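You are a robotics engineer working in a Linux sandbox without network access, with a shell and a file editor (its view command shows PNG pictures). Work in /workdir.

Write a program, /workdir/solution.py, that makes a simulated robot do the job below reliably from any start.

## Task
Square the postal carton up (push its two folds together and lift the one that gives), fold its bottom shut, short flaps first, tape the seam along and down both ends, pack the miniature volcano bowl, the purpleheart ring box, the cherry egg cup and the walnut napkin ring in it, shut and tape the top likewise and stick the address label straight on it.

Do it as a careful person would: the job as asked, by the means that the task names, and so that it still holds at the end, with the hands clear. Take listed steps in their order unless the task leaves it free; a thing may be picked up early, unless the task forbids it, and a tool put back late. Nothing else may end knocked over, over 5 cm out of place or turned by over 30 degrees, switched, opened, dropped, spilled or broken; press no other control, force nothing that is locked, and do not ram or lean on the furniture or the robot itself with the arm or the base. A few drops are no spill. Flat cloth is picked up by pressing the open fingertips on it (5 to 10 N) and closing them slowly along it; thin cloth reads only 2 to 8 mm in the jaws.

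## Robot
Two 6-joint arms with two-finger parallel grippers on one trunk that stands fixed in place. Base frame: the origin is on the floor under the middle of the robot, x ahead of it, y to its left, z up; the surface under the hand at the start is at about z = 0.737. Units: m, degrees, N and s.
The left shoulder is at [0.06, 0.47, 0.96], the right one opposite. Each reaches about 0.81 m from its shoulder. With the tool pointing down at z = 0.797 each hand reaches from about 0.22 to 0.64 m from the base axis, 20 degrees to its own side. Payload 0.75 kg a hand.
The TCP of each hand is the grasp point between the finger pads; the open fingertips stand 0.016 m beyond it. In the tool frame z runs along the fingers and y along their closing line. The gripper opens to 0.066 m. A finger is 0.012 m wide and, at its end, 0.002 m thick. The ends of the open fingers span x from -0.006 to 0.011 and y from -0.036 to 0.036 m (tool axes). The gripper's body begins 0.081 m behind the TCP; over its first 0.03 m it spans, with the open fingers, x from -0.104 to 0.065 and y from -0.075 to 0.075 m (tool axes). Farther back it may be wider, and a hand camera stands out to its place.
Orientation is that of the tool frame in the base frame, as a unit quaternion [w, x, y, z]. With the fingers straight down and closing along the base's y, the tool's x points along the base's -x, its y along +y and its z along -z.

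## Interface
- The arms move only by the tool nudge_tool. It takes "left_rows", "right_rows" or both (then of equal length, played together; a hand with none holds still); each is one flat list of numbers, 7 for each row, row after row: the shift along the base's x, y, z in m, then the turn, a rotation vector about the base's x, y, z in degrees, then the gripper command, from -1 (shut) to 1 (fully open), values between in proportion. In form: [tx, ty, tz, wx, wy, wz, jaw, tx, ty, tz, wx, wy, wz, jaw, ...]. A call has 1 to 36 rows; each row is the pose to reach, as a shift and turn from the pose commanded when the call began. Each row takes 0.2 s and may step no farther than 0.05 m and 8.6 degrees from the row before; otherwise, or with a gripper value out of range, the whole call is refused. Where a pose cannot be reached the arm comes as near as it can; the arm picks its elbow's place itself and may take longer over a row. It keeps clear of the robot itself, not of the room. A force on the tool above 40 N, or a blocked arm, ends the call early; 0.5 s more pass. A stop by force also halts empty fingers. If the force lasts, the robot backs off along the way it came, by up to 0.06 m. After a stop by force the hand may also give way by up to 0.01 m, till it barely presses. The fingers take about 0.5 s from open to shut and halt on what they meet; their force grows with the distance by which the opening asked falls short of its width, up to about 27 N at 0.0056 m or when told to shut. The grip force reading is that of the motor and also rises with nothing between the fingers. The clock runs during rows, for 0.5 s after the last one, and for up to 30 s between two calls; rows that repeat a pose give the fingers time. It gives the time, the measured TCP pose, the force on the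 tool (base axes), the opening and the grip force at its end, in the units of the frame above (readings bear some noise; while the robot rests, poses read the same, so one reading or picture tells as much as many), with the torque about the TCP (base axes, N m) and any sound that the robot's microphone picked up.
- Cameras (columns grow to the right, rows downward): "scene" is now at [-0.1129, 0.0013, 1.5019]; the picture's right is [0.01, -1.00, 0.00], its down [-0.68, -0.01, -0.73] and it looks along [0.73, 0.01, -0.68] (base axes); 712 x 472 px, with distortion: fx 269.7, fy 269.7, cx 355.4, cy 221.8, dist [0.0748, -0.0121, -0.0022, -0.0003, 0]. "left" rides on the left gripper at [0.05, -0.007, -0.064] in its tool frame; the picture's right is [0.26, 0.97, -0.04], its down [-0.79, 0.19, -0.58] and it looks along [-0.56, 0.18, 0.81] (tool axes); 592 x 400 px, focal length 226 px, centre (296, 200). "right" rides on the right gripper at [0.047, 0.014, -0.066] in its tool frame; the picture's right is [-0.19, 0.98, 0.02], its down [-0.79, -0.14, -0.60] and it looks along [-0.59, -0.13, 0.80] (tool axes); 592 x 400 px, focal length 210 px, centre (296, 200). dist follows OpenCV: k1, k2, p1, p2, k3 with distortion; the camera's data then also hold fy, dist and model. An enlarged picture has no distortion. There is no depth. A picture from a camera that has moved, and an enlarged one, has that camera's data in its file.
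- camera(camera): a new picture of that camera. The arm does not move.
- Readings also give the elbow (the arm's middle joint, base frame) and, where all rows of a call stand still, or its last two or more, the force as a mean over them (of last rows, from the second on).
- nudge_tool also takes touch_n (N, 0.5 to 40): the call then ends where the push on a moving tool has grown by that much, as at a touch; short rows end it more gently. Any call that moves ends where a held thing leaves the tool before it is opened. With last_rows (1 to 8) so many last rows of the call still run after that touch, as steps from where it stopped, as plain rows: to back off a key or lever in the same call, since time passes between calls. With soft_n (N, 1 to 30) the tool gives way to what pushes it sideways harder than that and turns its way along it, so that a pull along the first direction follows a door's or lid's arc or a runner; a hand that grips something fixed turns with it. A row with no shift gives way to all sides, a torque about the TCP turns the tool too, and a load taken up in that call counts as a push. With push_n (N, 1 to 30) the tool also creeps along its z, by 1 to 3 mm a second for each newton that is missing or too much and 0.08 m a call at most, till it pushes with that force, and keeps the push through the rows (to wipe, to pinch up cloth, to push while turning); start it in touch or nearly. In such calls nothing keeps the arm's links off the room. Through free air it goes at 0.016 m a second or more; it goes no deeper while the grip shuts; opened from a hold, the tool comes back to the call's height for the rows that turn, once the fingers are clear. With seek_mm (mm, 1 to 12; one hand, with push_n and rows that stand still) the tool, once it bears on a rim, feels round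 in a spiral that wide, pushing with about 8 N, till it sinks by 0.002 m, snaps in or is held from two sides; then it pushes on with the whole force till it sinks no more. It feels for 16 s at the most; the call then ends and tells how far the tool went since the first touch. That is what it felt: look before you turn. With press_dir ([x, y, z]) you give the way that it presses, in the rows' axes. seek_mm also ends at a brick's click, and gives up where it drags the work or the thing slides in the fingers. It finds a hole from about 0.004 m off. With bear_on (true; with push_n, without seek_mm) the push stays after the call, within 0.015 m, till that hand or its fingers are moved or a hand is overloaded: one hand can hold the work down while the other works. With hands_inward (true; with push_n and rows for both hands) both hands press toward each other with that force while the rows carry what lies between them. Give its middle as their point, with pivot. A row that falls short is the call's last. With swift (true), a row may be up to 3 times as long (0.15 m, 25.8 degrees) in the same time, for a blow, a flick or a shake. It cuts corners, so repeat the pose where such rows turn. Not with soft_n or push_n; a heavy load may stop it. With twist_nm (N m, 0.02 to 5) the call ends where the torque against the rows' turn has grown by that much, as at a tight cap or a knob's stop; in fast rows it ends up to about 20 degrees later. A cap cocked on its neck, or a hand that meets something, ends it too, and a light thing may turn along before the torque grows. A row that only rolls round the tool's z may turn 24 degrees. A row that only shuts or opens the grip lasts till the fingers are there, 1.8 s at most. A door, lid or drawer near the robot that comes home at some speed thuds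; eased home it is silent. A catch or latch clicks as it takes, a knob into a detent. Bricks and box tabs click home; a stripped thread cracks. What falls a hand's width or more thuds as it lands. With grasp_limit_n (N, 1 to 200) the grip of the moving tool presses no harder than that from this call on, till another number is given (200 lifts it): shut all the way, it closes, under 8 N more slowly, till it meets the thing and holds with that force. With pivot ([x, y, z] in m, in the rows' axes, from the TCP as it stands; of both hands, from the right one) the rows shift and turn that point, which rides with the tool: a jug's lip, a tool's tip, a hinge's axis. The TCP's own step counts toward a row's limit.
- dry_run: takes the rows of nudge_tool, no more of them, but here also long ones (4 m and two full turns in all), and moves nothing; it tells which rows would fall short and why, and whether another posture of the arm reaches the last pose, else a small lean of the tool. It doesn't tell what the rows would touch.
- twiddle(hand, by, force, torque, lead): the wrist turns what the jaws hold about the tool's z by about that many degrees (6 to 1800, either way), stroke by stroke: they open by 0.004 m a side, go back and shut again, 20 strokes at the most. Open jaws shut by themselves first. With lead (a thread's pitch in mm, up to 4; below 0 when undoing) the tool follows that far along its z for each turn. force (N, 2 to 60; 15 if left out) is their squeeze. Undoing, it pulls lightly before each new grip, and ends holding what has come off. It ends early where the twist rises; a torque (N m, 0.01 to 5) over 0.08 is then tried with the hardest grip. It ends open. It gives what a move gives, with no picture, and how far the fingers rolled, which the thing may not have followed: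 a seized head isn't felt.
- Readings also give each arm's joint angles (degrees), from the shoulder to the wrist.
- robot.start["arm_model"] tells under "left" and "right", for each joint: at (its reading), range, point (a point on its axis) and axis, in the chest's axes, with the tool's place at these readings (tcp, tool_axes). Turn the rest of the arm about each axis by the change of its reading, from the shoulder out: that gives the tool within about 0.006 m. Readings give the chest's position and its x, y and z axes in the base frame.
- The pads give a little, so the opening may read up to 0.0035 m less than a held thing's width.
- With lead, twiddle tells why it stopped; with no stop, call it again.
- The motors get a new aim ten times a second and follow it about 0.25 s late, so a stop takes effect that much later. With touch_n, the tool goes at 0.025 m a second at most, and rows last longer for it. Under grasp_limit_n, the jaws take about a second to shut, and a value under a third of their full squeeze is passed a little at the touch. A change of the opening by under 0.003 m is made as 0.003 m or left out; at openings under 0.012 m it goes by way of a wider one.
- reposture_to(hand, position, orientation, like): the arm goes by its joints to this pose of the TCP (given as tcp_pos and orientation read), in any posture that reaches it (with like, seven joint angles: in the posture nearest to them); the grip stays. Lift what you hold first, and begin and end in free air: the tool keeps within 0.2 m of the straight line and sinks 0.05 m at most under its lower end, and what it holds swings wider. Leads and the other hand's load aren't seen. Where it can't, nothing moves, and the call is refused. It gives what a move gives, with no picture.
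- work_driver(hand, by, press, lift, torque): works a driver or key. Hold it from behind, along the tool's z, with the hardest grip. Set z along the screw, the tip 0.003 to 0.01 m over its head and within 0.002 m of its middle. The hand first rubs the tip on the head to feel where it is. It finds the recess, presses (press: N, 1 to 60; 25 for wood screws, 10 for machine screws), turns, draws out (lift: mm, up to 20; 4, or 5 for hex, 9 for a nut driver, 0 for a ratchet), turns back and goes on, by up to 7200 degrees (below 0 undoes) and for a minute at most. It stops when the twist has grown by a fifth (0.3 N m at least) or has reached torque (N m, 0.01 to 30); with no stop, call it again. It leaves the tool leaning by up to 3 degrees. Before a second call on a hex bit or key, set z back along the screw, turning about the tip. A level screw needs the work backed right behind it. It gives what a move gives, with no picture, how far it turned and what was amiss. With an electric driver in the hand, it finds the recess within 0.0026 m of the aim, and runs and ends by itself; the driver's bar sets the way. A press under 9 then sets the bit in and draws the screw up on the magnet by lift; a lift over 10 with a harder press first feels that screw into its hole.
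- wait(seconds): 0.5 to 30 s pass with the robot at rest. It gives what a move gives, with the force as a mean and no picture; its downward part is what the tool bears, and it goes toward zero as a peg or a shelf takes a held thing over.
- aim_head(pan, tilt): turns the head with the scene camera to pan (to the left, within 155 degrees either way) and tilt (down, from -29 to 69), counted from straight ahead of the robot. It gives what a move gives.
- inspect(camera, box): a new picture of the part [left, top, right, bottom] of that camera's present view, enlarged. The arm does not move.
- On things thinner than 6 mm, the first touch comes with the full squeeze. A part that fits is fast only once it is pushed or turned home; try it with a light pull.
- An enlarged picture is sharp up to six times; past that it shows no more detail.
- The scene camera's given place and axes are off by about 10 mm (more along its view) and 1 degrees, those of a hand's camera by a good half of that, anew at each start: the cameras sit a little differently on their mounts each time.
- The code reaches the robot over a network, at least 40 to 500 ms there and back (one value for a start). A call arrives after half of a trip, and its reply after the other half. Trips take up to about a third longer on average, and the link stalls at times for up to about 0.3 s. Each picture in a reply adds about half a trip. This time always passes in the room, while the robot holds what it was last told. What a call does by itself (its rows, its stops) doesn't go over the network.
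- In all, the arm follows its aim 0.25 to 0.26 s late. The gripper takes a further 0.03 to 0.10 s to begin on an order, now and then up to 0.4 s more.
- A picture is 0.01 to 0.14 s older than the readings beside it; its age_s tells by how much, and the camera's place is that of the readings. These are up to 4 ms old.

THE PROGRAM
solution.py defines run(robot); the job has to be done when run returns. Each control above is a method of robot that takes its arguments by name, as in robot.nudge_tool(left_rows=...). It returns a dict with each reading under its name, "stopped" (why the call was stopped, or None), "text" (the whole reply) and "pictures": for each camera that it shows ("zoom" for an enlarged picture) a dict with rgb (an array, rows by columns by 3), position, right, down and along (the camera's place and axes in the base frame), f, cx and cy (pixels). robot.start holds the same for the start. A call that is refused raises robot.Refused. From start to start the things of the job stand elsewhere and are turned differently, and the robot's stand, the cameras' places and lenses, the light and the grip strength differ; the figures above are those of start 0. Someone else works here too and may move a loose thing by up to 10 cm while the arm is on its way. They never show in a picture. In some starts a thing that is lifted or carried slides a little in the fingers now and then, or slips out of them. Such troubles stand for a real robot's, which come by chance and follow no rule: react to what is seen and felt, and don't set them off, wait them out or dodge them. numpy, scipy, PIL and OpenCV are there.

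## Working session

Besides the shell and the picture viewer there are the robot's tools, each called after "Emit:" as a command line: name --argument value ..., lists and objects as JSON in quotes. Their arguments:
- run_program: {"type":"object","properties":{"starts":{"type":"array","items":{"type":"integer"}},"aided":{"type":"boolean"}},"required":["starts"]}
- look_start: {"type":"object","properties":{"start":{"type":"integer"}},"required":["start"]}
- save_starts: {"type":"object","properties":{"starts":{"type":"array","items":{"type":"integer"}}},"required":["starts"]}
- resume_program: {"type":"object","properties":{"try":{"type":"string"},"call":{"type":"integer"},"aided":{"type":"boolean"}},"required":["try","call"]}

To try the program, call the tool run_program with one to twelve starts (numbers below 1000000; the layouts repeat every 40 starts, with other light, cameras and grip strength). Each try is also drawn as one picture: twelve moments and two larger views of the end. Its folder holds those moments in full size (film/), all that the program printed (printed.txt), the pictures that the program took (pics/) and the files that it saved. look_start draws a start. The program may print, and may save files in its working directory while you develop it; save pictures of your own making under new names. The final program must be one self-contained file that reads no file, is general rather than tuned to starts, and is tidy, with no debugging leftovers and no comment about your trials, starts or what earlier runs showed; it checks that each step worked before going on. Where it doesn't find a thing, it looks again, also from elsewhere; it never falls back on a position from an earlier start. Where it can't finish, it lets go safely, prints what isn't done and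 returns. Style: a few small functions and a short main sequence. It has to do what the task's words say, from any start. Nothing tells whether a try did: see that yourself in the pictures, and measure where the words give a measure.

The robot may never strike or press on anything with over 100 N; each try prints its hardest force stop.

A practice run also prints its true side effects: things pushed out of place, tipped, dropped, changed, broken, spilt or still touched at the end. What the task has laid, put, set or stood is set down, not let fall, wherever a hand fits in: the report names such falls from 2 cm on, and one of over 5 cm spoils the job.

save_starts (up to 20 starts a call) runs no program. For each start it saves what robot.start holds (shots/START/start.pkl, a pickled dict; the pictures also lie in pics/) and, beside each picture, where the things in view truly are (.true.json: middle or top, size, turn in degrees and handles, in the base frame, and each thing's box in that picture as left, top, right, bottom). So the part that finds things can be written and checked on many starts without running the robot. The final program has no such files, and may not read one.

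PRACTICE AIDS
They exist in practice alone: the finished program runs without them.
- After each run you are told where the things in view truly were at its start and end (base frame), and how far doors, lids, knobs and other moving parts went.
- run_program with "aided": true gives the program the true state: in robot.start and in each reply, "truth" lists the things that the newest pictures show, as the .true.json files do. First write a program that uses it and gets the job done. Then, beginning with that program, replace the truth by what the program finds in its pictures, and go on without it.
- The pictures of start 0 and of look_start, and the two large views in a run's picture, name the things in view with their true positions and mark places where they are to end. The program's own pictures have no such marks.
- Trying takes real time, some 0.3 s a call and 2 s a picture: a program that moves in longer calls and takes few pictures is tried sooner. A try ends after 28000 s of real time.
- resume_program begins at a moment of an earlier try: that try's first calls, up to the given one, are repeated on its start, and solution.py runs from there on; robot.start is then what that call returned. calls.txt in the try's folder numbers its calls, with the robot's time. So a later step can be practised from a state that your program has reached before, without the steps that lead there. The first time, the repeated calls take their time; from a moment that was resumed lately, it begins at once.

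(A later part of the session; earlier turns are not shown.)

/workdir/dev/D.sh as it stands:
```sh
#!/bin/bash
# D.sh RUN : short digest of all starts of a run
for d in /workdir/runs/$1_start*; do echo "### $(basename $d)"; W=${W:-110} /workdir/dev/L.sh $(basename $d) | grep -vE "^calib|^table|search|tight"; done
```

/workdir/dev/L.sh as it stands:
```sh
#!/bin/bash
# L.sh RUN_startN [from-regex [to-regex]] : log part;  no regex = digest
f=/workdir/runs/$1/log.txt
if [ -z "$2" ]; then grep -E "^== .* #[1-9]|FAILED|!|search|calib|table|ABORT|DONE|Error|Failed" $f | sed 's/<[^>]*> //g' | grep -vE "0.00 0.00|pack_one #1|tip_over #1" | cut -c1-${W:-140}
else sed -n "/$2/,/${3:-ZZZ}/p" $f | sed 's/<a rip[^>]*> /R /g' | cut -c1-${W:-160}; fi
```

Emit:
run_program --starts '[262,335,351,333,320,322,324,327,330,336,339,345]' --aided true

```text
start 262: the program ran to its end; ended at 1304 s after 740 calls; force stops 0; side effects: none; picture: runs/120_start262/film.png
truly, at the start (base frame, m): postal carton middle [0.429, -0.083, 0.741], turned -89.0 degrees; miniature volcano bowl middle [0.277, 0.134, 0.75], turned 84.0 degrees; postal carton inside top [0.384, -0.084, 0.818], turned -89.0 degrees; purpleheart ring box middle [0.455, 0.045, 0.76], turned -100.0 degrees; cherry egg cup middle [0.456, 0.194, 0.758], turned 30.0 degrees; walnut napkin ring middle [0.323, 0.064, 0.755], turned -55.0 degrees; address label middle [0.544, 0.12, 0.814], turned -89.0 degrees; postal carton front bottom flap middle [0.34, -0.085, 0.741], turned to 0.0 degrees (shut 90.0, open 0.0); postal carton left bottom flap middle [0.343, -0.055, 0.747], turned to 0.0 degrees (shut 90.0, open 0.0); postal carton back bottom flap middle [0.344, -0.235, 0.75], turned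 to 0.0 degrees (shut 90.0, open 0.0); postal carton left wall middle [0.428, -0.053, 0.747], turned to 2.0 degrees (shut 90.0, open 0.0); postal carton back wall middle [0.433, -0.233, 0.75], turned to 178.0 degrees (shut 90.0, open 0.0); jaw screw middle [0.371, 0.305, 0.773], turned -179.0 degrees; jaw screw middle [0.417, 0.305, 0.773], turned -179.0 degrees; jaw screw middle [0.463, 0.306, 0.773], turned -179.0 degrees; red hex key middle [0.563, 0.308, 0.796], turned -89.0 degrees
truly, at the end (base frame, m): postal carton middle [0.445, -0.028, 0.792], turned -19.0 degrees; miniature volcano bowl middle [0.394, -0.062, 0.757], turned 120.0 degrees; postal carton inside top [0.421, -0.101, 0.747], turned -19.0 degrees; purpleheart ring box middle [0.45, -0.077, 0.766], turned -133.0 degrees; cherry egg cup middle [0.399, -0.129, 0.763], turned -176.0 degrees; walnut napkin ring middle [0.456, -0.156, 0.763], turned 163.0 degrees; address label middle [0.433, -0.075, 0.844], turned -109.0 degrees; dovetail jaw middle [0.32, 0.463, 0.753], turned 50.0 degrees; jaw screw middle [0.371, 0.305, 0.773], turned -179.0 degrees; jaw screw middle [0.417, 0.305, 0.773], turned -179.0 degrees; jaw screw middle [0.463, 0.306, 0.773], turned -179.0 degrees; dovetail jaw middle [0.303, 0.654, 0.753], turned 34.0 degrees; dovetail jaw middle [0.451, 0.591, 0.753], turned 139.0 degrees; screw rack middle [0.463, 0.306, 0.758], turned -89.0 degrees; red tape gun middle [0.441, -0.439, 0.768], turned 40.0 degrees; red hex key middle [0.563, 0.308, 0.796], turned -89.0 degrees
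truly, parts that move: postal carton front bottom flap turns from 90 (shut) to 0 (open) degrees: 0 at the start, -1.4 to 90.5 on the way, 90 at the end; postal carton left bottom flap turns from 90 (shut) to 0 (open) degrees: 0 at the start, 0 to 154.8 on the way, 89.7 at the end; postal carton back bottom flap turns from 90 (shut) to 0 (open) degrees: 0 at the start, -12.1 to 90.6 on the way, 90 at the end; postal carton left wall turns from 90 (shut) to 0 (open) degrees: 2 at the start, 2 to 135 on the way, 88.8 at the end; postal carton back wall turns from 90 (shut) to 0 (open) degrees: 178 at the start, 45 to 178 on the way, 91.2 at the end; postal carton left top flap turns from 90 (shut) to 0 (open) degrees: 0 at the start, 0 to 150.7 on the way, 90 at the end; postal carton front top flap turns from 90 (shut) to 0 (open) degrees: 0 at the start, -41.7 to 90.3 on the way, 90.3 at the end; postal carton back top flap turns from 90 (shut) to 0 (open) degrees: 0 at the start, -43.7 to 90.3 on the way, 90.2 at the end

start 335: the program ran to its end; ended at 1267 s after 678 calls; force stops 6, the hardest at 67 N; side effects: none; picture: runs/120_start335/film.png
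truly, at the start (base frame, m): postal carton middle [0.386, -0.164, 0.743], turned 5.0 degrees; miniature volcano bowl middle [0.399, 0.034, 0.752], turned 169.0 degrees; postal carton inside top [0.39, -0.208, 0.82], turned 5.0 degrees; purpleheart ring box middle [0.372, 0.152, 0.762], turned 170.0 degrees; cherry egg cup middle [0.311, 0.004, 0.762], turned 22.0 degrees; walnut napkin ring middle [0.308, 0.147, 0.757], turned 29.0 degrees; address label middle [0.5, 0.074, 0.817], turned -90.0 degrees; red hex key middle [0.516, 0.214, 0.798], turned -117.0 degrees; postal carton left bottom flap middle [0.363, -0.251, 0.75], turned to 0.0 degrees (shut 90.0, open 0.0); label feeder middle [0.526, 0.074, 0.779], turned -90.0 degrees; postal carton front bottom flap middle [0.393, -0.252, 0.743], turned to 0.0 degrees (shut 90.0, open 0.0); postal carton left top flap middle [0.35, -0.081, 0.75], turned to 0.0 degrees (shut 90.0, open 0.0); postal carton front top flap middle [0.379, -0.075, 0.743], turned to 0.0 degrees (shut 90.0, open 0.0); postal carton left wall middle [0.356, -0.166, 0.75], turned to 2.0 degrees (shut 90.0, open 0.0); jaw screw middle [0.385, 0.279, 0.775], turned 153.0 degrees; red tape gun middle [0.456, -0.381, 0.77], turned -22.0 degrees
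truly, at the end (base frame, m): postal carton middle [0.438, -0.047, 0.794], turned -19.0 degrees; miniature volcano bowl middle [0.446, 0.178, 0.752], turned -116.0 degrees; postal carton inside top [0.414, -0.12, 0.749], turned -19.0 degrees; purpleheart ring box middle [0.444, -0.099, 0.768], turned 132.0 degrees; cherry egg cup middle [0.401, -0.139, 0.766], turned 150.0 degrees; walnut napkin ring middle [0.451, -0.17, 0.765], turned -94.0 degrees; address label middle [0.498, 0.126, 0.817], turned -136.0 degrees; jaw screw middle [0.344, 0.299, 0.775], turned 153.0 degrees; dovetail jaw middle [0.385, 0.523, 0.755], turned -42.0 degrees; jaw screw middle [0.385, 0.279, 0.775], turned 153.0 degrees; postal carton back top flap middle [0.389, -0.209, 0.879], turned to -24.3 degrees (shut 90.0, open 0.0); dovetail jaw middle [0.384, 0.654, 0.755], turned 84.0 degrees; screw rack middle [0.426, 0.258, 0.76], turned -117.0 degrees; red hex key middle [0.516, 0.213, 0.798], turned -117.0 degrees; red tape gun middle [0.449, -0.384, 0.77], turned -23.0 degrees; dovetail jaw middle [0.533, 0.602, 0.755], turned 72.0 degrees
truly, parts that move: postal carton left bottom flap turns from 90 (shut) to 0 (open) degrees: 0 at the start, 0 to 154.9 on the way, 91.2 at the end; postal carton front bottom flap turns from 90 (shut) to 0 (open) degrees: 0 at the start, -1.4 to 90.5 on the way, 90.3 at the end; postal carton left top flap turns from 90 (shut) to 0 (open) degrees: 0 at the start, 0 to 16.9 on the way, 6.3 at the end; postal carton front top flap turns from 90 (shut) to 0 (open) degrees: 0 at the start, -32.3 to 2.4 on the way, -15.7 at the end; postal carton left wall turns from 90 (shut) to 0 (open) degrees: 2 at the start, 2 to 135 on the way, 87.9 at the end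; postal carton back top flap turns from 90 (shut) to 0 (open) degrees: 0 at the start, -45.9 to 0.9 on the way, -24.3 at the end; postal carton back wall turns from 90 (shut) to 0 (open) degrees: 178 at the start, 45 to 178 on the way, 92.1 at the end; postal carton back bottom flap turns from 90 (shut) to 0 (open) degrees: 0 at the start, -12.5 to 90.6 on the way, 90.2 at the end

start 351: the program ran to its end; ended at 1261 s after 703 calls; force stops 1, the hardest at 46 N; side effects: none; picture: runs/120_start351/film.png
truly, at the start (base frame, m): postal carton middle [0.377, -0.206, 0.735], turned -94.0 degrees; miniature volcano bowl middle [0.301, 0.038, 0.744], turned -71.0 degrees; postal carton inside top [0.332, -0.203, 0.811], turned -94.0 degrees; purpleheart ring box middle [0.28, -0.045, 0.753], turned -91.0 degrees; cherry egg cup middle [0.411, 0.037, 0.752], turned -131.0 degrees; walnut napkin ring middle [0.345, -0.028, 0.748], turned -82.0 degrees; address label middle [0.512, -0.016, 0.808], turned -94.0 degrees; postal carton back top flap middle [0.454, -0.362, 0.744], turned to 0.0 degrees (shut 90.0, open 0.0); jaw screw middle [0.37, 0.13, 0.767], turned -170.0 degrees; postal carton back wall middle [0.366, -0.356, 0.744], turned to 178.0 degrees (shut 90.0, open 0.0); jaw screw middle [0.416, 0.138, 0.767], turned -170.0 degrees; postal carton front top flap middle [0.466, -0.213, 0.735], turned to 0.0 degrees (shut 90.0, open 0.0); postal carton left bottom flap middle [0.295, -0.17, 0.741], turned to 0.0 degrees (shut 90.0, open 0.0); postal carton left top flap middle [0.464, -0.182, 0.741], turned to 0.0 degrees (shut 90.0, open 0.0); jaw screw middle [0.461, 0.146, 0.767], turned -170.0 degrees; postal carton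 left wall middle [0.379, -0.176, 0.741], turned to 2.0 degrees (shut 90.0, open 0.0)
truly, at the end (base frame, m): postal carton middle [0.426, -0.077, 0.785], turned -18.0 degrees; miniature volcano bowl middle [0.375, -0.11, 0.751], turned -68.0 degrees; postal carton inside top [0.402, -0.15, 0.741], turned -18.0 degrees; purpleheart ring box middle [0.429, -0.128, 0.759], turned -16.0 degrees; cherry egg cup middle [0.384, -0.172, 0.755], turned 78.0 degrees; walnut napkin ring middle [0.439, -0.198, 0.756], turned 27.0 degrees; address label middle [0.411, -0.124, 0.838], turned -107.0 degrees; dovetail jaw middle [0.323, 0.475, 0.746], turned 87.0 degrees; dovetail jaw middle [0.367, 0.42, 0.746], turned -13.0 degrees; dovetail jaw middle [0.454, 0.52, 0.746], turned 110.0 degrees; red tape gun middle [0.364, -0.567, 0.762], turned 18.0 degrees; dovetail jaw middle [0.556, 0.459, 0.746], turned 57.0 degrees; postal carton back top flap middle [0.393, -0.187, 0.836], turned to 90.2 degrees (shut 90.0, open 0.0); postal carton back wall middle [0.381, -0.224, 0.785], turned to 91.2 degrees (shut 90.0, open 0.0); postal carton right top flap middle [0.469, -0.172, 0.832], turned to 90.0 degrees (shut 90.0, open 0.0); jaw screw middle [0.37, 0.13, 0.767], turned -170.0 degrees
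truly, parts that move: postal carton back top flap turns from 90 (shut) to 0 (open) degrees: 0 at the start, -46.6 to 90.4 on the way, 90.2 at the end; postal carton back wall turns from 90 (shut) to 0 (open) degrees: 178 at the start, 45 to 178 on the way, 91.2 at the end; postal carton front top flap turns from 90 (shut) to 0 (open) degrees: 0 at the start, -30.3 to 90.3 on the way, 90.3 at the end; postal carton left bottom flap turns from 90 (shut) to 0 (open) degrees: 0 at the start, 0 to 153.4 on the way, 89.7 at the end; postal carton left top flap turns from 90 (shut) to 0 (open) degrees: 0 at the start, 0 to 154.6 on the way, 90.4 at the end; postal carton left wall turns from 90 (shut) to 0 (open) degrees: 2 at the start, 2 to 135 on the way, 88.8 at the end; postal carton back bottom flap turns from 90 (shut) to 0 (open) degrees: 0 at the start, -15.3 to 90.6 on the way, 90 at the end; postal carton front bottom flap turns from 90 (shut) to 0 (open) degrees: 0 at the start, 0 to 90.5 on the way, 90 at the end

start 333: the program ran to its end; ended at 1736 s after 808 calls; force stops 0; side effects: none; picture: runs/120_start333/film.png
truly, at the start (base frame, m): postal carton middle [0.37, -0.13, 0.74], turned -94.0 degrees; miniature volcano bowl middle [0.264, 0.101, 0.748], turned -169.0 degrees; postal carton inside top [0.325, -0.127, 0.816], turned -94.0 degrees; purpleheart ring box middle [0.643, -0.097, 0.757], turned 65.0 degrees; cherry egg cup middle [0.391, 0.122, 0.759], turned 98.0 degrees; walnut napkin ring middle [0.344, 0.066, 0.754], turned 83.0 degrees; address label middle [0.522, 0.084, 0.813], turned -81.0 degrees; postal carton back wall middle [0.36, -0.279, 0.749], turned to 178.0 degrees (shut 90.0, open 0.0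); postal carton back bottom flap middle [0.271, -0.273, 0.749], turned to 0.0 degrees (shut 90.0, open 0.0); postal carton back top flap middle [0.449, -0.285, 0.749], turned to 0.0 degrees (shut 90.0, open 0.0); postal carton left wall middle [0.372, -0.099, 0.746], turned to 2.0 degrees (shut 90.0, open 0.0); postal carton front bottom flap middle [0.281, -0.124, 0.74], turned to 0.0 degrees (shut 90.0, open 0.0); postal carton left bottom flap middle [0.287, -0.094, 0.746], turned to 0.0 degrees (shut 90.0, open 0.0); postal carton front top flap middle [0.458, -0.135, 0.74], turned to 0.0 degrees (shut 90.0, open 0.0); postal carton left top flap middle [0.456, -0.105, 0.746], turned to 0.0 degrees (shut 90.0, open 0.0); jaw screw middle [0.366, 0.217, 0.772], turned -169.0 degrees
truly, at the end (base frame, m): postal carton middle [0.431, -0.058, 0.79], turned -16.0 degrees; miniature volcano bowl middle [0.382, -0.084, 0.755], turned -73.0 degrees; postal carton inside top [0.41, -0.131, 0.746], turned -16.0 degrees; cherry egg cup middle [0.39, -0.159, 0.762], turned -102.0 degrees; walnut napkin ring middle [0.45, -0.173, 0.761], turned -3.0 degrees; address label middle [0.419, -0.105, 0.843], turned -107.0 degrees; dovetail jaw middle [0.274, 0.473, 0.751], turned 9.0 degrees; dovetail jaw middle [0.302, 0.601, 0.751], turned 52.0 degrees; dovetail jaw middle [0.457, 0.549, 0.751], turned 81.0 degrees; jaw screw middle [0.366, 0.217, 0.772], turned -169.0 degrees; jaw screw middle [0.411, 0.225, 0.772], turned -169.0 degrees; red tape gun middle [0.49, -0.474, 0.767], turned -39.0 degrees; red hex key middle [0.555, 0.252, 0.795], turned -79.0 degrees; screw rack middle [0.457, 0.234, 0.756], turned -79.0 degrees; postal carton back top flap middle [0.402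, -0.169, 0.841], turned to 90.2 degrees (shut 90.0, open 0.0); postal carton back wall middle [0.391, -0.206, 0.79], turned to 91.0 degrees (shut 90.0, open 0.0)
truly, parts that move: postal carton back wall turns from 90 (shut) to 0 (open) degrees: 178 at the start, 45 to 178 on the way, 91 at the end; postal carton back bottom flap turns from 90 (shut) to 0 (open) degrees: 0 at the start, -14.6 to 90.6 on the way, 90 at the end; postal carton back top flap turns from 90 (shut) to 0 (open) degrees: 0 at the start, -46.3 to 90.3 on the way, 90.2 at the end; postal carton left wall turns from 90 (shut) to 0 (open) degrees: 2 at the start, 2 to 135 on the way, 89 at the end; postal carton front bottom flap turns from 90 (shut) to 0 (open) degrees: 0 at the start, -1 to 90.6 on the way, 90 at the end; postal carton left bottom flap turns from 90 (shut) to 0 (open) degrees: 0 at the start, 0 to 153.6 on the way, 89.7 at the end; postal carton front top flap turns from 90 (shut) to 0 (open) degrees: 0 at the start, -35.9 to 90.3 on the way, 90.3 at the end; postal carton left top flap turns from 90 (shut) to 0 (open) degrees: 0 at the start, 0 to 153.7 on the way, 90.3 at the end

start 320: the program ran to its end; ended at 1657 s after 799 calls; force stops 0; side effects: none; picture: runs/120_start320/film.png
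truly, at the start (base frame, m): postal carton middle [0.467, -0.113, 0.739], turned -94.0 degrees; miniature volcano bowl middle [0.357, 0.158, 0.747], turned 10.0 degrees; postal carton inside top [0.423, -0.11, 0.816], turned -94.0 degrees; purpleheart ring box middle [0.351, 0.088, 0.756], turned 14.0 degrees; cherry egg cup middle [0.471, 0.106, 0.757], turned 139.0 degrees; walnut napkin ring middle [0.294, -0.045, 0.753], turned 65.0 degrees; address label middle [0.606, 0.053, 0.812], turned -82.0 degrees; postal carton front bottom flap middle [0.379, -0.107, 0.739], turned to 0.0 degrees (shut 90.0, open 0.0); postal carton left bottom flap middle [0.384, -0.078, 0.745], turned to 0.0 degrees (shut 90.0, open 0.0); postal carton back bottom flap middle [0.369, -0.257, 0.748], turned to 0.0 degrees (shut 90.0, open 0.0); postal carton back wall middle [0.458, -0.263, 0.748], turned to 178.0 degrees (shut 90.0, open 0.0); postal carton left wall middle [0.469, -0.083, 0.745], turned to 2.0 degrees (shut 90.0, open 0.0); postal carton left top flap middle [0.554, -0.088, 0.745], turned to 0.0 degrees (shut 90.0, open 0.0); postal carton front top flap middle [0.556, -0.119, 0.739], turned to 0.0 degrees (shut 90.0, open 0.0); postal carton back top flap middle [0.546, -0.268, 0.748], turned to 0.0 degrees (shut 90.0, open 0.0); red hex key middle [0.601, 0.179, 0.794], turned -113.0 degrees
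truly, at the end (base frame, m): postal carton middle [0.429, -0.052, 0.789], turned -21.0 degrees; miniature volcano bowl middle [0.376, -0.079, 0.754], turned 104.0 degrees; postal carton inside top [0.401, -0.123, 0.745], turned -21.0 degrees; purpleheart ring box middle [0.435, -0.097, 0.762], turned 7.0 degrees; cherry egg cup middle [0.384, -0.143, 0.761], turned -43.0 degrees; walnut napkin ring middle [0.438, -0.175, 0.76], turned -88.0 degrees; address label middle [0.414, -0.099, 0.842], turned -109.0 degrees; dovetail jaw middle [0.39, 0.498, 0.751], turned -13.0 degrees; dovetail jaw middle [0.344, 0.587, 0.751], turned 70.0 degrees; red tape gun middle [0.442, -0.451, 0.766], turned 3.0 degrees; dovetail jaw middle [0.489, 0.602, 0.751], turned 145.0 degrees; postal carton back top flap middle [0.391, -0.161, 0.84], turned to 90.1 degrees (shut 90.0, open 0.0); postal carton back wall middle [0.378, -0.197, 0.79], turned to 91.5 degrees (shut 90.0, open 0.0); postal carton right top flap middle [0.467, -0.149, 0.836], turned to 90.0 degrees (shut 90.0, open 0.0); screw rack middle [0.509, 0.219, 0.756], turned -113.0 degrees; postal carton right wall middle [0.503, -0.162, 0.79], turned to 88.5 degrees (shut 90.0, open 0.0)
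truly, parts that move: postal carton front bottom flap turns from 90 (shut) to 0 (open) degrees: 0 at the start, 0 to 90.5 on the way, 90 at the end; postal carton left bottom flap turns from 90 (shut) to 0 (open) degrees: 0 at the start, 0 to 152.4 on the way, 89.7 at the end; postal carton back bottom flap turns from 90 (shut) to 0 (open) degrees: 0 at the start, -11.1 to 90.5 on the way, 90 at the end; postal carton back wall turns from 90 (shut) to 0 (open) degrees: 178 at the start, 45 to 178 on the way, 91.5 at the end; postal carton left wall turns from 90 (shut) to 0 (open) degrees: 2 at the start, 2 to 135 on the way, 88.5 at the end; postal carton left top flap turns from 90 (shut) to 0 (open) degrees: 0 at the start, 0 to 153.8 on the way, 91.2 at the end; postal carton front top flap turns from 90 (shut) to 0 (open) degrees: 0 at the start, -35.5 to 90.4 on the way, 90.3 at the end; postal carton back top flap turns from 90 (shut) to 0 (open) degrees: 0 at the start, -44.8 to 90.4 on the way, 90.1 at the end

start 322: the program ran to its end; ended at 1284 s after 742 calls; force stops 0; side effects: none; picture: runs/120_start322/film.png
truly, at the start (base frame, m): postal carton middle [0.393, -0.049, 0.733], turned -85.0 degrees; miniature volcano bowl middle [0.38, 0.093, 0.743], turned 91.0 degrees; postal carton inside top [0.348, -0.053, 0.81], turned -85.0 degrees; purpleheart ring box middle [0.287, 0.197, 0.753], turned 43.0 degrees; cherry egg cup middle [0.319, 0.107, 0.752], turned 112.0 degrees; walnut napkin ring middle [0.351, 0.182, 0.747], turned -61.0 degrees; address label middle [0.532, 0.149, 0.807], turned -113.0 degrees; jaw screw middle [0.378, 0.324, 0.766], turned -169.0 degrees; jaw screw middle [0.333, 0.316, 0.766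], turned -169.0 degrees; jaw screw middle [0.423, 0.333, 0.766], turned -169.0 degrees; red hex key middle [0.521, 0.351, 0.789], turned -79.0 degrees; jaw screw middle [0.468, 0.341, 0.766], turned -169.0 degrees; screw rack middle [0.423, 0.333, 0.75], turned -79.0 degrees; postal carton front bottom flap middle [0.304, -0.057, 0.733], turned to 0.0 degrees (shut 90.0, open 0.0); postal carton left bottom flap middle [0.306, -0.026, 0.74], turned to 0.0 degrees (shut 90.0, open 0.0); postal carton left wall middle [0.39, -0.019, 0.74], turned to 2.0 degrees (shut 90.0, open 0.0)
truly, at the end (base frame, m): postal carton middle [0.425, -0.012, 0.784], turned -16.0 degrees; miniature volcano bowl middle [0.374, -0.043, 0.75], turned 98.0 degrees; postal carton inside top [0.404, -0.086, 0.739], turned -16.0 degrees; purpleheart ring box middle [0.436, -0.061, 0.759], turned 10.0 degrees; cherry egg cup middle [0.388, -0.109, 0.758], turned -113.0 degrees; walnut napkin ring middle [0.443, -0.13, 0.754], turned -162.0 degrees; address label middle [0.415, -0.059, 0.836], turned -105.0 degrees; jaw screw middle [0.333, 0.316, 0.766], turned -169.0 degrees; jaw screw middle [0.378, 0.324, 0.766], turned -169.0 degrees; dovetail jaw middle [0.233, 0.522, 0.745], turned -37.0 degrees; jaw screw middle [0.423, 0.333, 0.766], turned -169.0 degrees; red hex key middle [0.521, 0.351, 0.789], turned -79.0 degrees; dovetail jaw middle [0.299, 0.586, 0.745], turned 103.0 degrees; jaw screw middle [0.468, 0.341, 0.766], turned -169.0 degrees; screw rack middle [0.423, 0.333, 0.75], turned -79.0 degrees; dovetail jaw middle [0.229, 0.679, 0.745], turned 110.0 degrees
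truly, parts that move: postal carton front bottom flap turns from 90 (shut) to 0 (open) degrees: 0 at the start, -0.6 to 90.5 on the way, 90 at the end; postal carton left bottom flap turns from 90 (shut) to 0 (open) degrees: 0 at the start, 0 to 155.6 on the way, 89.7 at the end; postal carton left wall turns from 90 (shut) to 0 (open) degrees: 2 at the start, 2 to 135 on the way, 88.7 at the end; postal carton left top flap turns from 90 (shut) to 0 (open) degrees: 0 at the start, 0 to 155.6 on the way, 91.6 at the end; postal carton front top flap turns from 90 (shut) to 0 (open) degrees: 0 at the start, -35.1 to 90.4 on the way, 90.3 at the end; postal carton back top flap turns from 90 (shut) to 0 (open) degrees: 0 at the start, -44.3 to 90.3 on the way, 90.2 at the end; postal carton back wall turns from 90 (shut) to 0 (open) degrees: 178 at the start, 45 to 178 on the way, 91.3 at the end; postal carton back bottom flap turns from 90 (shut) to 0 (open) degrees: 0 at the start, -14.4 to 90.5 on the way, 90 at the end

start 324: the program ran to its end; ended at 1301 s after 663 calls; force stops 0; side effects: none; picture: runs/120_start324/film.png
truly, at the start (base frame, m): postal carton middle [0.36, -0.157, 0.742], turned -87.0 degrees; miniature volcano bowl middle [0.427, 0.125, 0.752], turned -98.0 degrees; postal carton inside top [0.316, -0.159, 0.819], turned -87.0 degrees; purpleheart ring box middle [0.455, 0.047, 0.762], turned -19.0 degrees; cherry egg cup middle [0.503, 0.148, 0.759], turned 61.0 degrees; walnut napkin ring middle [0.312, -0.008, 0.757], turned 141.0 degrees; address label middle [0.61, 0.07, 0.816], turned -100.0 degrees; postal carton back top flap middle [0.457, -0.302, 0.752], turned to 0.0 degrees (shut 90.0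, open 0.0); postal carton back wall middle [0.368, -0.307, 0.752], turned to 178.0 degrees (shut 90.0, open 0.0); postal carton back bottom flap middle [0.28, -0.312, 0.752], turned to 0.0 degrees (shut 90.0, open 0.0); jaw screw middle [0.39, 0.246, 0.775], turned -177.0 degrees; postal carton front top flap middle [0.449, -0.152, 0.742], turned to 0.0 degrees (shut 90.0, open 0.0); postal carton left top flap middle [0.443, -0.122, 0.749], turned to 0.0 degrees (shut 90.0, open 0.0); postal carton left wall middle [0.358, -0.127, 0.749], turned to 2.0 degrees (shut 90.0, open 0.0); red tape gun middle [0.507, -0.475, 0.77], turned -1.0 degrees; postal carton front bottom flap middle [0.271, -0.162, 0.742], turned to 0.0 degrees (shut 90.0, open 0.0)
truly, at the end (base frame, m): postal carton middle [0.421, -0.034, 0.793], turned -17.0 degrees; miniature volcano bowl middle [0.37, -0.064, 0.759], turned -83.0 degrees; postal carton inside top [0.398, -0.107, 0.749], turned -17.0 degrees; purpleheart ring box middle [0.432, -0.075, 0.768], turned -41.0 degrees; cherry egg cup middle [0.38, -0.13, 0.765], turned -168.0 degrees; walnut napkin ring middle [0.436, -0.152, 0.764], turned -4.0 degrees; address label middle [0.409, -0.081, 0.846], turned -106.0 degrees; dovetail jaw middle [0.339, 0.509, 0.754], turned 47.0 degrees; dovetail jaw middle [0.423, 0.479, 0.754], turned -16.0 degrees; jaw screw middle [0.39, 0.246, 0.775], turned -177.0 degrees; dovetail jaw middle [0.48, 0.595, 0.754], turned 109.0 degrees; red tape gun middle [0.498, -0.466, 0.77], turned 5.0 degrees; screw rack middle [0.482, 0.251, 0.759], turned -87.0 degrees; red hex key middle [0.581, 0.257, 0.798], turned -87.0 degrees; postal carton back top flap middle [0.389, -0.145, 0.844], turned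 to 90.2 degrees (shut 90.0, open 0.0); postal carton back wall middle [0.378, -0.181, 0.793], turned to 91.0 degrees (shut 90.0, open 0.0)
truly, parts that move: postal carton back top flap turns from 90 (shut) to 0 (open) degrees: 0 at the start, -44.8 to 90.3 on the way, 90.2 at the end; postal carton back wall turns from 90 (shut) to 0 (open) degrees: 178 at the start, 45 to 178 on the way, 91 at the end; postal carton back bottom flap turns from 90 (shut) to 0 (open) degrees: 0 at the start, -10.9 to 90.5 on the way, 90 at the end; postal carton front top flap turns from 90 (shut) to 0 (open) degrees: 0 at the start, -36.2 to 90.3 on the way, 90.3 at the end; postal carton left top flap turns from 90 (shut) to 0 (open) degrees: 0 at the start, 0 to 150 on the way, 90 at the end; postal carton left wall turns from 90 (shut) to 0 (open) degrees: 2 at the start, 2 to 135 on the way, 89 at the end; postal carton front bottom flap turns from 90 (shut) to 0 (open) degrees: 0 at the start, -1 to 90.5 on the way, 90 at the end; postal carton left bottom flap turns from 90 (shut) to 0 (open) degrees: 0 at the start, 0 to 155.1 on the way, 89.7 at the end

start 327: the program ran to its end; ended at 1288 s after 655 calls; force stops 0; side effects: none; picture: runs/120_start327/film.png
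truly, at the start (base frame, m): postal carton middle [0.473, -0.124, 0.737], turned -75.0 degrees; miniature volcano bowl middle [0.461, 0.034, 0.746], turned -83.0 degrees; postal carton inside top [0.43, -0.135, 0.814], turned -75.0 degrees; purpleheart ring box middle [0.295, 0.096, 0.756], turned -143.0 degrees; cherry egg cup middle [0.355, 0.146, 0.755], turned -115.0 degrees; walnut napkin ring middle [0.392, 0.043, 0.751], turned 124.0 degrees; address label middle [0.576, 0.11, 0.81], turned -76.0 degrees; jaw screw middle [0.359, 0.238, 0.769], turned -163.0 degrees; jaw screw middle [0.403, 0.252, 0.769], turned -163.0 degrees; postal carton left bottom flap middle [0.383, -0.116, 0.743], turned to 0.0 degrees (shut 90.0, open 0.0); postal carton front bottom flap middle [0.387, -0.146, 0.737], turned to 0.0 degrees (shut 90.0, open 0.0); postal carton left wall middle [0.466, -0.094, 0.743], turned to 2.0 degrees (shut 90.0, open 0.0); screw rack middle [0.446, 0.266, 0.754], turned -73.0 degrees; postal carton back bottom flap middle [0.426, -0.291, 0.746], turned to 0.0 degrees (shut 90.0, open 0.0); red hex key middle [0.542, 0.296, 0.792], turned -73.0 degrees; postal carton back wall middle [0.512, -0.268, 0.746], turned to 178.0 degrees (shut 90.0, open 0.0)
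truly, at the end (base frame, m): postal carton middle [0.423, -0.035, 0.787], turned -17.0 degrees; miniature volcano bowl middle [0.371, -0.066, 0.753], turned -70.0 degrees; postal carton inside top [0.4, -0.109, 0.743], turned -17.0 degrees; purpleheart ring box middle [0.435, -0.078, 0.762], turned 165.0 degrees; cherry egg cup middle [0.381, -0.132, 0.758], turned 13.0 degrees; walnut napkin ring middle [0.437, -0.16, 0.758], turned -22.0 degrees; address label middle [0.412, -0.08, 0.84], turned -107.0 degrees; dovetail jaw middle [0.33, 0.486, 0.749], turned 9.0 degrees; dovetail jaw middle [0.393, 0.541, 0.749], turned 160.0 degrees; dovetail jaw middle [0.298, 0.597, 0.749], turned 62.0 degrees; jaw screw middle [0.359, 0.238, 0.769], turned -163.0 degrees; jaw screw middle [0.403, 0.252, 0.769], turned -163.0 degrees; red hex key middle [0.542, 0.296, 0.792], turned -73.0 degrees; screw rack middle [0.446, 0.266, 0.754], turned -73.0 degrees; dovetail jaw middle [0.461, 0.627, 0.749], turned 57.0 degrees; red tape gun middle [0.55, -0.467, 0.764], turned 54.0 degrees
truly, parts that move: postal carton left bottom flap turns from 90 (shut) to 0 (open) degrees: 0 at the start, 0 to 153 on the way, 89.7 at the end; postal carton front bottom flap turns from 90 (shut) to 0 (open) degrees: 0 at the start, -1.2 to 90.4 on the way, 90 at the end; postal carton left wall turns from 90 (shut) to 0 (open) degrees: 2 at the start, 2 to 135 on the way, 88.5 at the end; postal carton back bottom flap turns from 90 (shut) to 0 (open) degrees: 0 at the start, -10.3 to 90.4 on the way, 90 at the end; postal carton back wall turns from 90 (shut) to 0 (open) degrees: 178 at the start, 45 to 178 on the way, 91.5 at the end; postal carton left top flap turns from 90 (shut) to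 0 (open) degrees: 0 at the start, 0 to 153.8 on the way, 91.4 at the end; postal carton front top flap turns from 90 (shut) to 0 (open) degrees: 0 at the start, -42.6 to 90.4 on the way, 90.3 at the end; postal carton back top flap turns from 90 (shut) to 0 (open) degrees: 0 at the start, -43.9 to 90.4 on the way, 90.2 at the end

start 330: the program ran to its end; ended at 1284 s after 667 calls; force stops 0; side effects: none; picture: runs/120_start330/film.png
truly, at the start (base frame, m): postal carton middle [0.42, -0.167, 0.749], turned -79.0 degrees; miniature volcano bowl middle [0.344, 0.145, 0.757], turned -107.0 degrees; postal carton inside top [0.376, -0.176, 0.825], turned -79.0 degrees; purpleheart ring box middle [0.396, 0.031, 0.768], turned -119.0 degrees; cherry egg cup middle [0.475, 0.034, 0.768], turned 121.0 degrees; walnut napkin ring middle [0.454, 0.161, 0.763], turned 3.0 degrees; address label middle [0.601, 0.083, 0.822], turned -102.0 degrees; postal carton back bottom flap middle [0.361, -0.331, 0.758], turned to 0.0 degrees (shut 90.0, open 0.0); postal carton back wall middle [0.449, -0.314, 0.758], turned to 178.0 degrees (shut 90.0, open 0.0); postal carton front bottom flap middle [0.333, -0.184, 0.749], turned to 0.0 degrees (shut 90.0, open 0.0); postal carton left bottom flap middle [0.331, -0.154, 0.755], turned to 0.0 degrees (shut 90.0, open 0.0); postal carton left wall middle [0.414, -0.138, 0.755], turned to 2.0 degrees (shut 90.0, open 0.0); postal carton back top flap middle [0.536, -0.297, 0.758], turned to 0.0 degrees (shut 90.0, open 0.0); postal carton front top flap middle [0.507, -0.15, 0.749], turned to 0.0 degrees (shut 90.0, open 0.0); postal carton left top flap middle [0.498, -0.122, 0.755], turned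 to 0.0 degrees (shut 90.0, open 0.0); red hex key middle [0.611, 0.215, 0.804], turned -111.0 degrees
truly, at the end (base frame, m): postal carton middle [0.425, -0.027, 0.799], turned -18.0 degrees; miniature volcano bowl middle [0.375, -0.058, 0.764], turned -76.0 degrees; postal carton inside top [0.402, -0.1, 0.755], turned -18.0 degrees; purpleheart ring box middle [0.435, -0.073, 0.774], turned -121.0 degrees; cherry egg cup middle [0.382, -0.125, 0.772], turned -74.0 degrees; walnut napkin ring middle [0.439, -0.153, 0.77], turned -119.0 degrees; address label middle [0.413, -0.072, 0.852], turned -108.0 degrees; dovetail jaw middle [0.397, 0.446, 0.76], turned -4.0 degrees; dovetail jaw middle [0.429, 0.55, 0.76], turned 42.0 degrees; dovetail jaw middle [0.502, 0.558, 0.76], turned 148.0 degrees; red tape gun middle [0.521, -0.492, 0.776], turned 9.0 degrees; screw rack middle [0.518, 0.252, 0.765], turned -111.0 degrees; postal carton back top flap middle [0.393, -0.138, 0.85], turned to 90.2 degrees (shut 90.0, open 0.0); postal carton back wall middle [0.381, -0.174, 0.799], turned to 91.3 degrees (shut 90.0, open 0.0); postal carton right top flap middle [0.468, -0.122, 0.846], turned to 90.0 degrees (shut 90.0, open 0.0); red hex key middle [0.611, 0.215, 0.804], turned -111.0 degrees
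truly, parts that move: postal carton back bottom flap turns from 90 (shut) to 0 (open) degrees: 0 at the start, -11.7 to 90.5 on the way, 90 at the end; postal carton back wall turns from 90 (shut) to 0 (open) degrees: 178 at the start, 45 to 178 on the way, 91.3 at the end; postal carton front bottom flap turns from 90 (shut) to 0 (open) degrees: 0 at the start, -0.5 to 90.5 on the way, 90 at the end; postal carton left bottom flap turns from 90 (shut) to 0 (open) degrees: 0 at the start, 0 to 152.7 on the way, 89.7 at the end; postal carton left wall turns from 90 (shut) to 0 (open) degrees: 2 at the start, 2 to 135 on the way, 88.7 at the end; postal carton back top flap turns from 90 (shut) to 0 (open) degrees: 0 at the start, -45.3 to 90.4 on the way, 90.2 at the end; postal carton front top flap turns from 90 (shut) to 0 (open) degrees: 0 at the start, -35.7 to 90.4 on the way, 90.3 at the end; postal carton left top flap turns from 90 (shut) to 0 (open) degrees: 0 at the start, 0 to 154.4 on the way, 90.7 at the end

start 336: the program ran to its end; ended at 1460 s after 682 calls; force stops 0; side effects: none; picture: runs/120_start336/film.png
truly, at the start (base frame, m): miniature volcano bowl middle [0.274, 0.127, 0.758], turned 46.0 degrees; postal carton inside top [0.382, -0.131, 0.827], turned -89.0 degrees; purpleheart ring box middle [0.451, 0.139, 0.769], turned -168.0 degrees; cherry egg cup middle [0.277, 0.029, 0.768], turned 65.0 degrees; walnut napkin ring middle [0.365, 0.15, 0.764], turned -89.0 degrees; address label middle [0.542, 0.073, 0.823], turned -89.0 degrees; postal carton front bottom flap middle [0.338, -0.132, 0.75], turned to 0.0 degrees (shut 90.0, open 0.0); postal carton left bottom flap middle [0.341, -0.101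, 0.756], turned to 0.0 degrees (shut 90.0, open 0.0); postal carton left wall middle [0.426, -0.099, 0.756], turned to 2.0 degrees (shut 90.0, open 0.0); postal carton back bottom flap middle [0.341, -0.281, 0.759], turned to 0.0 degrees (shut 90.0, open 0.0); postal carton back wall middle [0.43, -0.279, 0.759], turned to 178.0 degrees (shut 90.0, open 0.0); postal carton left top flap middle [0.511, -0.097, 0.756], turned to 0.0 degrees (shut 90.0, open 0.0); postal carton front top flap middle [0.515, -0.127, 0.75], turned to 0.0 degrees (shut 90.0, open 0.0); postal carton back top flap middle [0.519, -0.277, 0.759], turned to 0.0 degrees (shut 90.0, open 0.0); jaw screw middle [0.334, 0.248, 0.782], turned -173.0 degrees; jaw screw middle [0.38, 0.253, 0.782], turned -173.0 degrees
truly, at the end (base frame, m): postal carton middle [0.439, -0.023, 0.8], turned -20.0 degrees; miniature volcano bowl middle [0.384, -0.045, 0.765], turned 93.0 degrees; postal carton inside top [0.412, -0.095, 0.756], turned -20.0 degrees; purpleheart ring box middle [0.447, -0.063, 0.775], turned 164.0 degrees; cherry egg cup middle [0.39, -0.12, 0.773], turned -149.0 degrees; walnut napkin ring middle [0.447, -0.149, 0.771], turned 122.0 degrees; address label middle [0.424, -0.07, 0.853], turned -108.0 degrees; dovetail jaw middle [0.274, 0.479, 0.762], turned -11.0 degrees; dovetail jaw middle [0.327, 0.593, 0.762], turned 92.0 degrees; jaw screw middle [0.334, 0.248, 0.782], turned -173.0 degrees; jaw screw middle [0.38, 0.253, 0.782], turned -173.0 degrees; dovetail jaw middle [0.423, 0.579, 0.762], turned 117.0 degrees; red hex key middle [0.525, 0.27, 0.805], turned -83.0 degrees; red tape gun middle [0.44, -0.475, 0.777], turned 40.0 degrees; screw rack middle [0.425, 0.258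, 0.767], turned -83.0 degrees; dovetail jaw middle [0.523, 0.591, 0.762], turned 67.0 degrees
truly, parts that move: postal carton front bottom flap turns from 90 (shut) to 0 (open) degrees: 0 at the start, -0.6 to 90.5 on the way, 90 at the end; postal carton left bottom flap turns from 90 (shut) to 0 (open) degrees: 0 at the start, 0 to 153 on the way, 89.7 at the end; postal carton left wall turns from 90 (shut) to 0 (open) degrees: 2 at the start, 2 to 135 on the way, 88.7 at the end; postal carton back bottom flap turns from 90 (shut) to 0 (open) degrees: 0 at the start, -9.2 to 90.5 on the way, 90 at the end; postal carton back wall turns from 90 (shut) to 0 (open) degrees: 178 at the start, 45 to 178 on the way, 91.3 at the end; postal carton left top flap turns from 90 (shut) to 0 (open) degrees: 0 at the start, 0 to 150 on the way, 90 at the end; postal carton front top flap turns from 90 (shut) to 0 (open) degrees: 0 at the start, -40.8 to 90.3 on the way, 90.3 at the end; postal carton back top flap turns from 90 (shut) to 0 (open) degrees: 0 at the start, -44.8 to 90.3 on the way, 90.1 at the end

start 339: the program ran to its end; ended at 1278 s after 691 calls; force stops 0; side effects: none; picture: runs/120_start339/film.png
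truly, at the start (base frame, m): postal carton middle [0.342, -0.149, 0.735], turned -85.0 degrees; miniature volcano bowl middle [0.485, 0.081, 0.744], turned -26.0 degrees; postal carton inside top [0.297, -0.152, 0.812], turned -85.0 degrees; purpleheart ring box middle [0.366, 0.071, 0.756], turned -64.0 degrees; cherry egg cup middle [0.294, 0.213, 0.754], turned 171.0 degrees; walnut napkin ring middle [0.43, 0.027, 0.749], turned 172.0 degrees; address label middle [0.578, 0.01, 0.809], turned -115.0 degrees; jaw screw middle [0.377, 0.201, 0.767], turned -168.0 degrees; postal carton back wall middle [0.355, -0.298, 0.744], turned to 178.0 degrees (shut 90.0, open 0.0); postal carton back bottom flap middle [0.267, -0.306, 0.744], turned to 0.0 degrees (shut 90.0, open 0.0); postal carton back top flap middle [0.444, -0.29, 0.744], turned to 0.0 degrees (shut 90.0, open 0.0); postal carton left wall middle [0.339, -0.119, 0.742], turned to 2.0 degrees (shut 90.0, open 0.0); postal carton front bottom flap middle [0.253, -0.156, 0.735], turned to 0.0 degrees (shut 90.0, open 0.0); postal carton front top flap middle [0.43, -0.141, 0.735], turned to 0.0 degrees (shut 90.0, open 0.0); postal carton left bottom flap middle [0.255, -0.126, 0.742], turned to 0.0 degrees (shut 90.0, open 0.0); postal carton left top flap middle [0.424, -0.111, 0.742], turned to 0.0 degrees (shut 90.0, open 0.0)
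truly, at the end (base frame, m): postal carton middle [0.435, -0.019, 0.786], turned -17.0 degrees; miniature volcano bowl middle [0.387, -0.051, 0.751], turned -80.0 degrees; postal carton inside top [0.412, -0.092, 0.741], turned -17.0 degrees; purpleheart ring box middle [0.443, -0.068, 0.761], turned -107.0 degrees; cherry egg cup middle [0.395, -0.113, 0.76], turned -68.0 degrees; walnut napkin ring middle [0.45, -0.144, 0.756], turned 34.0 degrees; address label middle [0.422, -0.062, 0.838], turned -107.0 degrees; dovetail jaw middle [0.33, 0.5, 0.747], turned 87.0 degrees; dovetail jaw middle [0.361, 0.381, 0.747], turned 26.0 degrees; dovetail jaw middle [0.456, 0.497, 0.747], turned 69.0 degrees; jaw screw middle [0.377, 0.201, 0.767], turned -168.0 degrees; red tape gun middle [0.451, -0.513, 0.762], turned 27.0 degrees; dovetail jaw middle [0.544, 0.487, 0.747], turned 34.0 degrees; red hex key middle [0.564, 0.242, 0.79], turned -78.0 degrees; screw rack middle [0.466, 0.221, 0.752], turned -78.0 degrees; postal carton back top flap middle [0.405, -0.13, 0.836], turned to 90.2 degrees (shut 90.0, open 0.0)
truly, parts that move: postal carton back wall turns from 90 (shut) to 0 (open) degrees: 178 at the start, 45 to 178 on the way, 91.5 at the end; postal carton back bottom flap turns from 90 (shut) to 0 (open) degrees: 0 at the start, -13.9 to 90.5 on the way, 90 at the end; postal carton back top flap turns from 90 (shut) to 0 (open) degrees: 0 at the start, -42.3 to 90.3 on the way, 90.2 at the end; postal carton left wall turns from 90 (shut) to 0 (open) degrees: 2 at the start, 2 to 135 on the way, 88.5 at the end; postal carton front bottom flap turns from 90 (shut) to 0 (open) degrees: 0 at the start, -1.2 to 90.5 on the way, 90 at the end; postal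 carton front top flap turns from 90 (shut) to 0 (open) degrees: 0 at the start, -35.7 to 90.3 on the way, 90.3 at the end; postal carton left bottom flap turns from 90 (shut) to 0 (open) degrees: 0 at the start, 0 to 152.9 on the way, 89.7 at the end; postal carton left top flap turns from 90 (shut) to 0 (open) degrees: 0 at the start, 0 to 150.1 on the way, 90 at the end

start 345: the program ran to its end; ended at 1385 s after 692 calls; force stops 0; side effects: none; picture: runs/120_start345/film.png
truly, at the start (base frame, m): postal carton middle [0.381, 0.011, 0.75], turned -80.0 degrees; miniature volcano bowl middle [0.296, 0.233, 0.758], turned 178.0 degrees; postal carton inside top [0.337, 0.003, 0.827], turned -80.0 degrees; purpleheart ring box middle [0.404, 0.201, 0.768], turned -165.0 degrees; cherry egg cup middle [0.262, 0.13, 0.769], turned -73.0 degrees; walnut napkin ring middle [0.36, 0.257, 0.765], turned -106.0 degrees; address label middle [0.517, 0.225, 0.823], turned -99.0 degrees; postal carton front bottom flap middle [0.294, -0.005, 0.75], turned to 0.0 degrees (shut 90.0, open 0.0); postal carton left bottom flap middle [0.292, 0.026, 0.756], turned to 0.0 degrees (shut 90.0, open 0.0); postal carton left wall middle [0.376, 0.041, 0.756], turned to 2.0 degrees (shut 90.0, open 0.0); postal carton back wall middle [0.407, -0.137, 0.759], turned to 178.0 degrees (shut 90.0, open 0.0); postal carton back bottom flap middle [0.32, -0.152, 0.759], turned to 0.0 degrees (shut 90.0, open 0.0); postal carton left top flap middle [0.46, 0.055, 0.756], turned to 0.0 degrees (shut 90.0, open 0.0); postal carton front top flap middle [0.469, 0.026, 0.75], turned to 0.0 degrees (shut 90.0, open 0.0); red hex key middle [0.503, 0.419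, 0.805], turned -68.0 degrees; postal carton back top flap middle [0.495, -0.121, 0.759], turned to 0.0 degrees (shut 90.0, open 0.0)
truly, at the end (base frame, m): postal carton middle [0.433, -0.022, 0.8], turned -19.0 degrees; purpleheart ring box middle [0.443, -0.065, 0.774], turned 174.0 degrees; walnut napkin ring middle [0.449, -0.146, 0.772], turned 108.0 degrees; address label middle [0.422, -0.068, 0.853], turned -110.0 degrees; jaw screw middle [0.324, 0.348, 0.782], turned -158.0 degrees; jaw screw middle [0.367, 0.365, 0.782], turned -158.0 degrees; jaw screw middle [0.41, 0.382, 0.782], turned -158.0 degrees; red hex key middle [0.503, 0.419, 0.805], turned -68.0 degrees; jaw screw middle [0.453, 0.399, 0.782], turned -158.0 degrees; screw rack middle [0.41, 0.382, 0.767], turned -68.0 degrees; dovetail jaw middle [0.333, 0.628, 0.762], turned 124.0 degrees; dovetail jaw middle [0.225, 0.624, 0.762], turned -33.0 degrees; dovetail jaw middle [0.402, 0.689, 0.762], turned 54.0 degrees; dovetail jaw middle [0.248, 0.706, 0.762], turned 108.0 degrees; red tape gun middle [0.511, -0.341, 0.777], turned -6.0 degrees; label feeder middle [0.543, 0.221, 0.786], turned -99.0 degrees
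truly, parts that move: postal carton front bottom flap turns from 90 (shut) to 0 (open) degrees: 0 at the start, -1.4 to 90.5 on the way, 90 at the end; postal carton left bottom flap turns from 90 (shut) to 0 (open) degrees: 0 at the start, 0 to 151.3 on the way, 89.7 at the end; postal carton left wall turns from 90 (shut) to 0 (open) degrees: 2 at the start, 2 to 135 on the way, 89.2 at the end; postal carton back wall turns from 90 (shut) to 0 (open) degrees: 178 at the start, 45 to 178 on the way, 90.8 at the end; postal carton back bottom flap turns from 90 (shut) to 0 (open) degrees: 0 at the start, -11.4 to 90.5 on the way, 90 at the end; postal carton left top flap turns from 90 (shut) to 0 (open) degrees: 0 at the start, 0 to 155.7 on the way, 90 at the end; postal carton front top flap turns from 90 (shut) to 0 (open) degrees: 0 at the start, -38.9 to 90.3 on the way, 90.3 at the end; postal carton back top flap turns from 90 (shut) to 0 (open) degrees: 0 at the start, -45.1 to 90.3 on the way, 90.2 at the end
```

```bash
cd /workdir; dev/D.sh 120 | cut -c1-130 | grep -v "^DONE" | head -60; grep -E "shift|place" runs/120_start335/log.txt | cut -c1-170; grep -c "" runs/120_start335/log.txt
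```

```text
### 120_start262
  406 FAILED the volcano bowl was moved @944: 423 -46 792 yaw -9 tilt 90 a -1 tb-23
### 120_start320
  !! centre box 12 35 -17 0
### 120_start322
### 120_start324
### 120_start327
  ! 217 stopped in row 28 (left hand): the held thing left the tool
### 120_start330
  ! 209 stopped in row 28 (left hand): the held thing left the tool
### 120_start333
  !! centre box 23 33 -18 -60
### 120_start335
  !! resync left 3 -0 24
  ! 570 stopped in row 2 (left hand): the force on the tool passed its limit at 54 N (the readings are from af
  573 FAILED a move was cut short @944: 438 -47 794 yaw -19 tilt 90 a 88 bf90 tf-16 tl6 | l 1 -0 0 F -4 2 1 g 
  !! resync left 5 -4 25
  ! 589 stopped in row 2 (left hand): the force on the tool passed its limit at 57 N (the readings are from af
  592 FAILED a move was cut short @944: 438 -47 794 yaw -19 tilt 90 a 88 bf90 tf-16 tl6 | l 1 -1 -1 F 1 -2 5 g
== 10 pack_one #2 call 600 t 1137 cpu 123
  !! resync left 4 -1 24
  ! 608 stopped in row 2 (left hand): the force on the tool passed its limit at 54 N (the readings are from af
  611 FAILED a move was cut short @944: 438 -47 794 yaw -19 tilt 90 a 88 bf90 tf-16 tl6 | l 1 -1 0 F 1 -0 1 g 
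== 10 pack_one #3 call 619 t 1168 cpu 127
  ! 623 stopped in row 1 (left hand): the force on the tool passed its limit at 44 N (the readings are from af
  626 FAILED a move was cut short @944: 438 -47 794 yaw -19 tilt 90 a 88 bf90 tf-16 tl6 | l 1 -1 0 F 1 -3 0 g 
== 10 pack_one #4 call 634 t 1195 cpu 131
  !! resync left 2 -2 24
  ! 642 stopped in row 2 (left hand): the force on the tool passed its limit at 67 N (the readings are from af
  645 FAILED a move was cut short @944: 438 -47 794 yaw -19 tilt 90 a 88 bf90 tf-16 tl6 | l 1 -1 -0 F -2 2 3 g
== 10 pack_one #5 call 653 t 1225 cpu 134
  !! resync left 4 -1 25
  ! 661 stopped in row 2 (left hand): the force on the tool passed its limit at 58 N (the readings are from af
  664 FAILED a move was cut short @944: 438 -47 794 yaw -19 tilt 90 a 88 bf90 tf-16 tl6 | l 2 -1 -0 F 2 -1 2 g
ABORT Traceback (most recent call last):
    raise Failed(reason)
<run_path>.Failed: a move was cut short
### 120_start336
  ! 209 stopped in row 27 (left hand): the held thing left the tool
### 120_start339
### 120_start345
  372 FAILED the ring box was moved @944: 418 -46 800 yaw -15 tilt 90 a -1 tb-24
### 120_start351
  !! no better spot ring box
  !! no better spot ring box
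  !! limit 235 left 1 sing 49 52 69 0 36 35 73 -41 n_code:88/square_up:1113/push_folds:1035
  ! 247 stopped in row 17 (right hand): the force on the tool passed its limit at 46 N (the readings are from 
  250 FAILED a move was cut short @1113: 370 -216 736 yaw -96 tilt 1 a 135 tb-13 | l 0 -1 2 F -1 -0 0 g 66 | r
  !! centre box -44 24 -18 0
  place 456 -158 4 -> 380 -120 -75 bench 400 -125 746
  shift napkin ring left 302 144 746 -> 290 230 746 20 -44 -43 -40 -38 -38 -34 -34 -30 -28 -27 -27 -25 ease 100 74 -1.00
  shift volcano bowl left 393 31 746 -> 280 120 746 80 -98 -97 -96 -95 -95 -94 -93 -91 -87 -81 -77 -70 ease 100 100 -1.00
  shift egg cup left 308 2 746 -> 370 210 746 0 -213 -164 -163 -162 -151 -137 -133 -122 -105 -95 -95 -70 ease 100 80 -1.00
  place 391 -143 -60 -> 380 -120 -75 bench 400 -125 746
  shift volcano bowl left 279 125 746 -> 440 170 746 0 -141 -106 -105 -95 -88 -81 ease 100 -20 -0.98
  place 382 -117 -70 -> 380 -120 -75 bench 400 -125 746
  shift ring box left 369 150 746 -> 280 100 746 0 49 49 49 50 50 50 50 51 51 51 51 51 ease 100 100 -1.00
  shift napkin ring left 291 231 746 -> 280 100 746 0 49 49 49 50 50 50 50 51 51 51 51 51 ease 92 100 -1.00
  shift egg cup left 365 208 746 -> 280 100 746 0 49 49 49 50 50 50 50 51 51 51 51 51 ease 100 100 -1.00
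  shift volcano bowl left 440 174 746 -> 280 100 746 0 49 49 49 50 50 50 50 51 51 51 51 51 ease -3 100 -1.00
  shift volcano bowl left 440 174 746 -> 280 100 746 0 49 49 49 50 50 50 50 51 51 51 51 51 ease -3 100 -1.00
  shift volcano bowl left 440 174 746 -> 280 100 746 0 49 49 49 50 50 50 50 51 51 51 51 51 ease -3 100 -1.00
  shift volcano bowl left 440 174 746 -> 280 100 746 0 49 49 49 50 50 50 50 51 51 51 51 51 ease -2 100 -1.00
  shift volcano bowl left 440 174 746 -> 280 100 746 0 49 49 49 50 50 50 50 51 51 51 51 51 ease -2 100 -1.00
  shift volcano bowl left 440 174 746 -> 280 100 746 0 49 49 49 50 50 50 50 51 51 51 51 51 ease -1 100 -1.00
249
```

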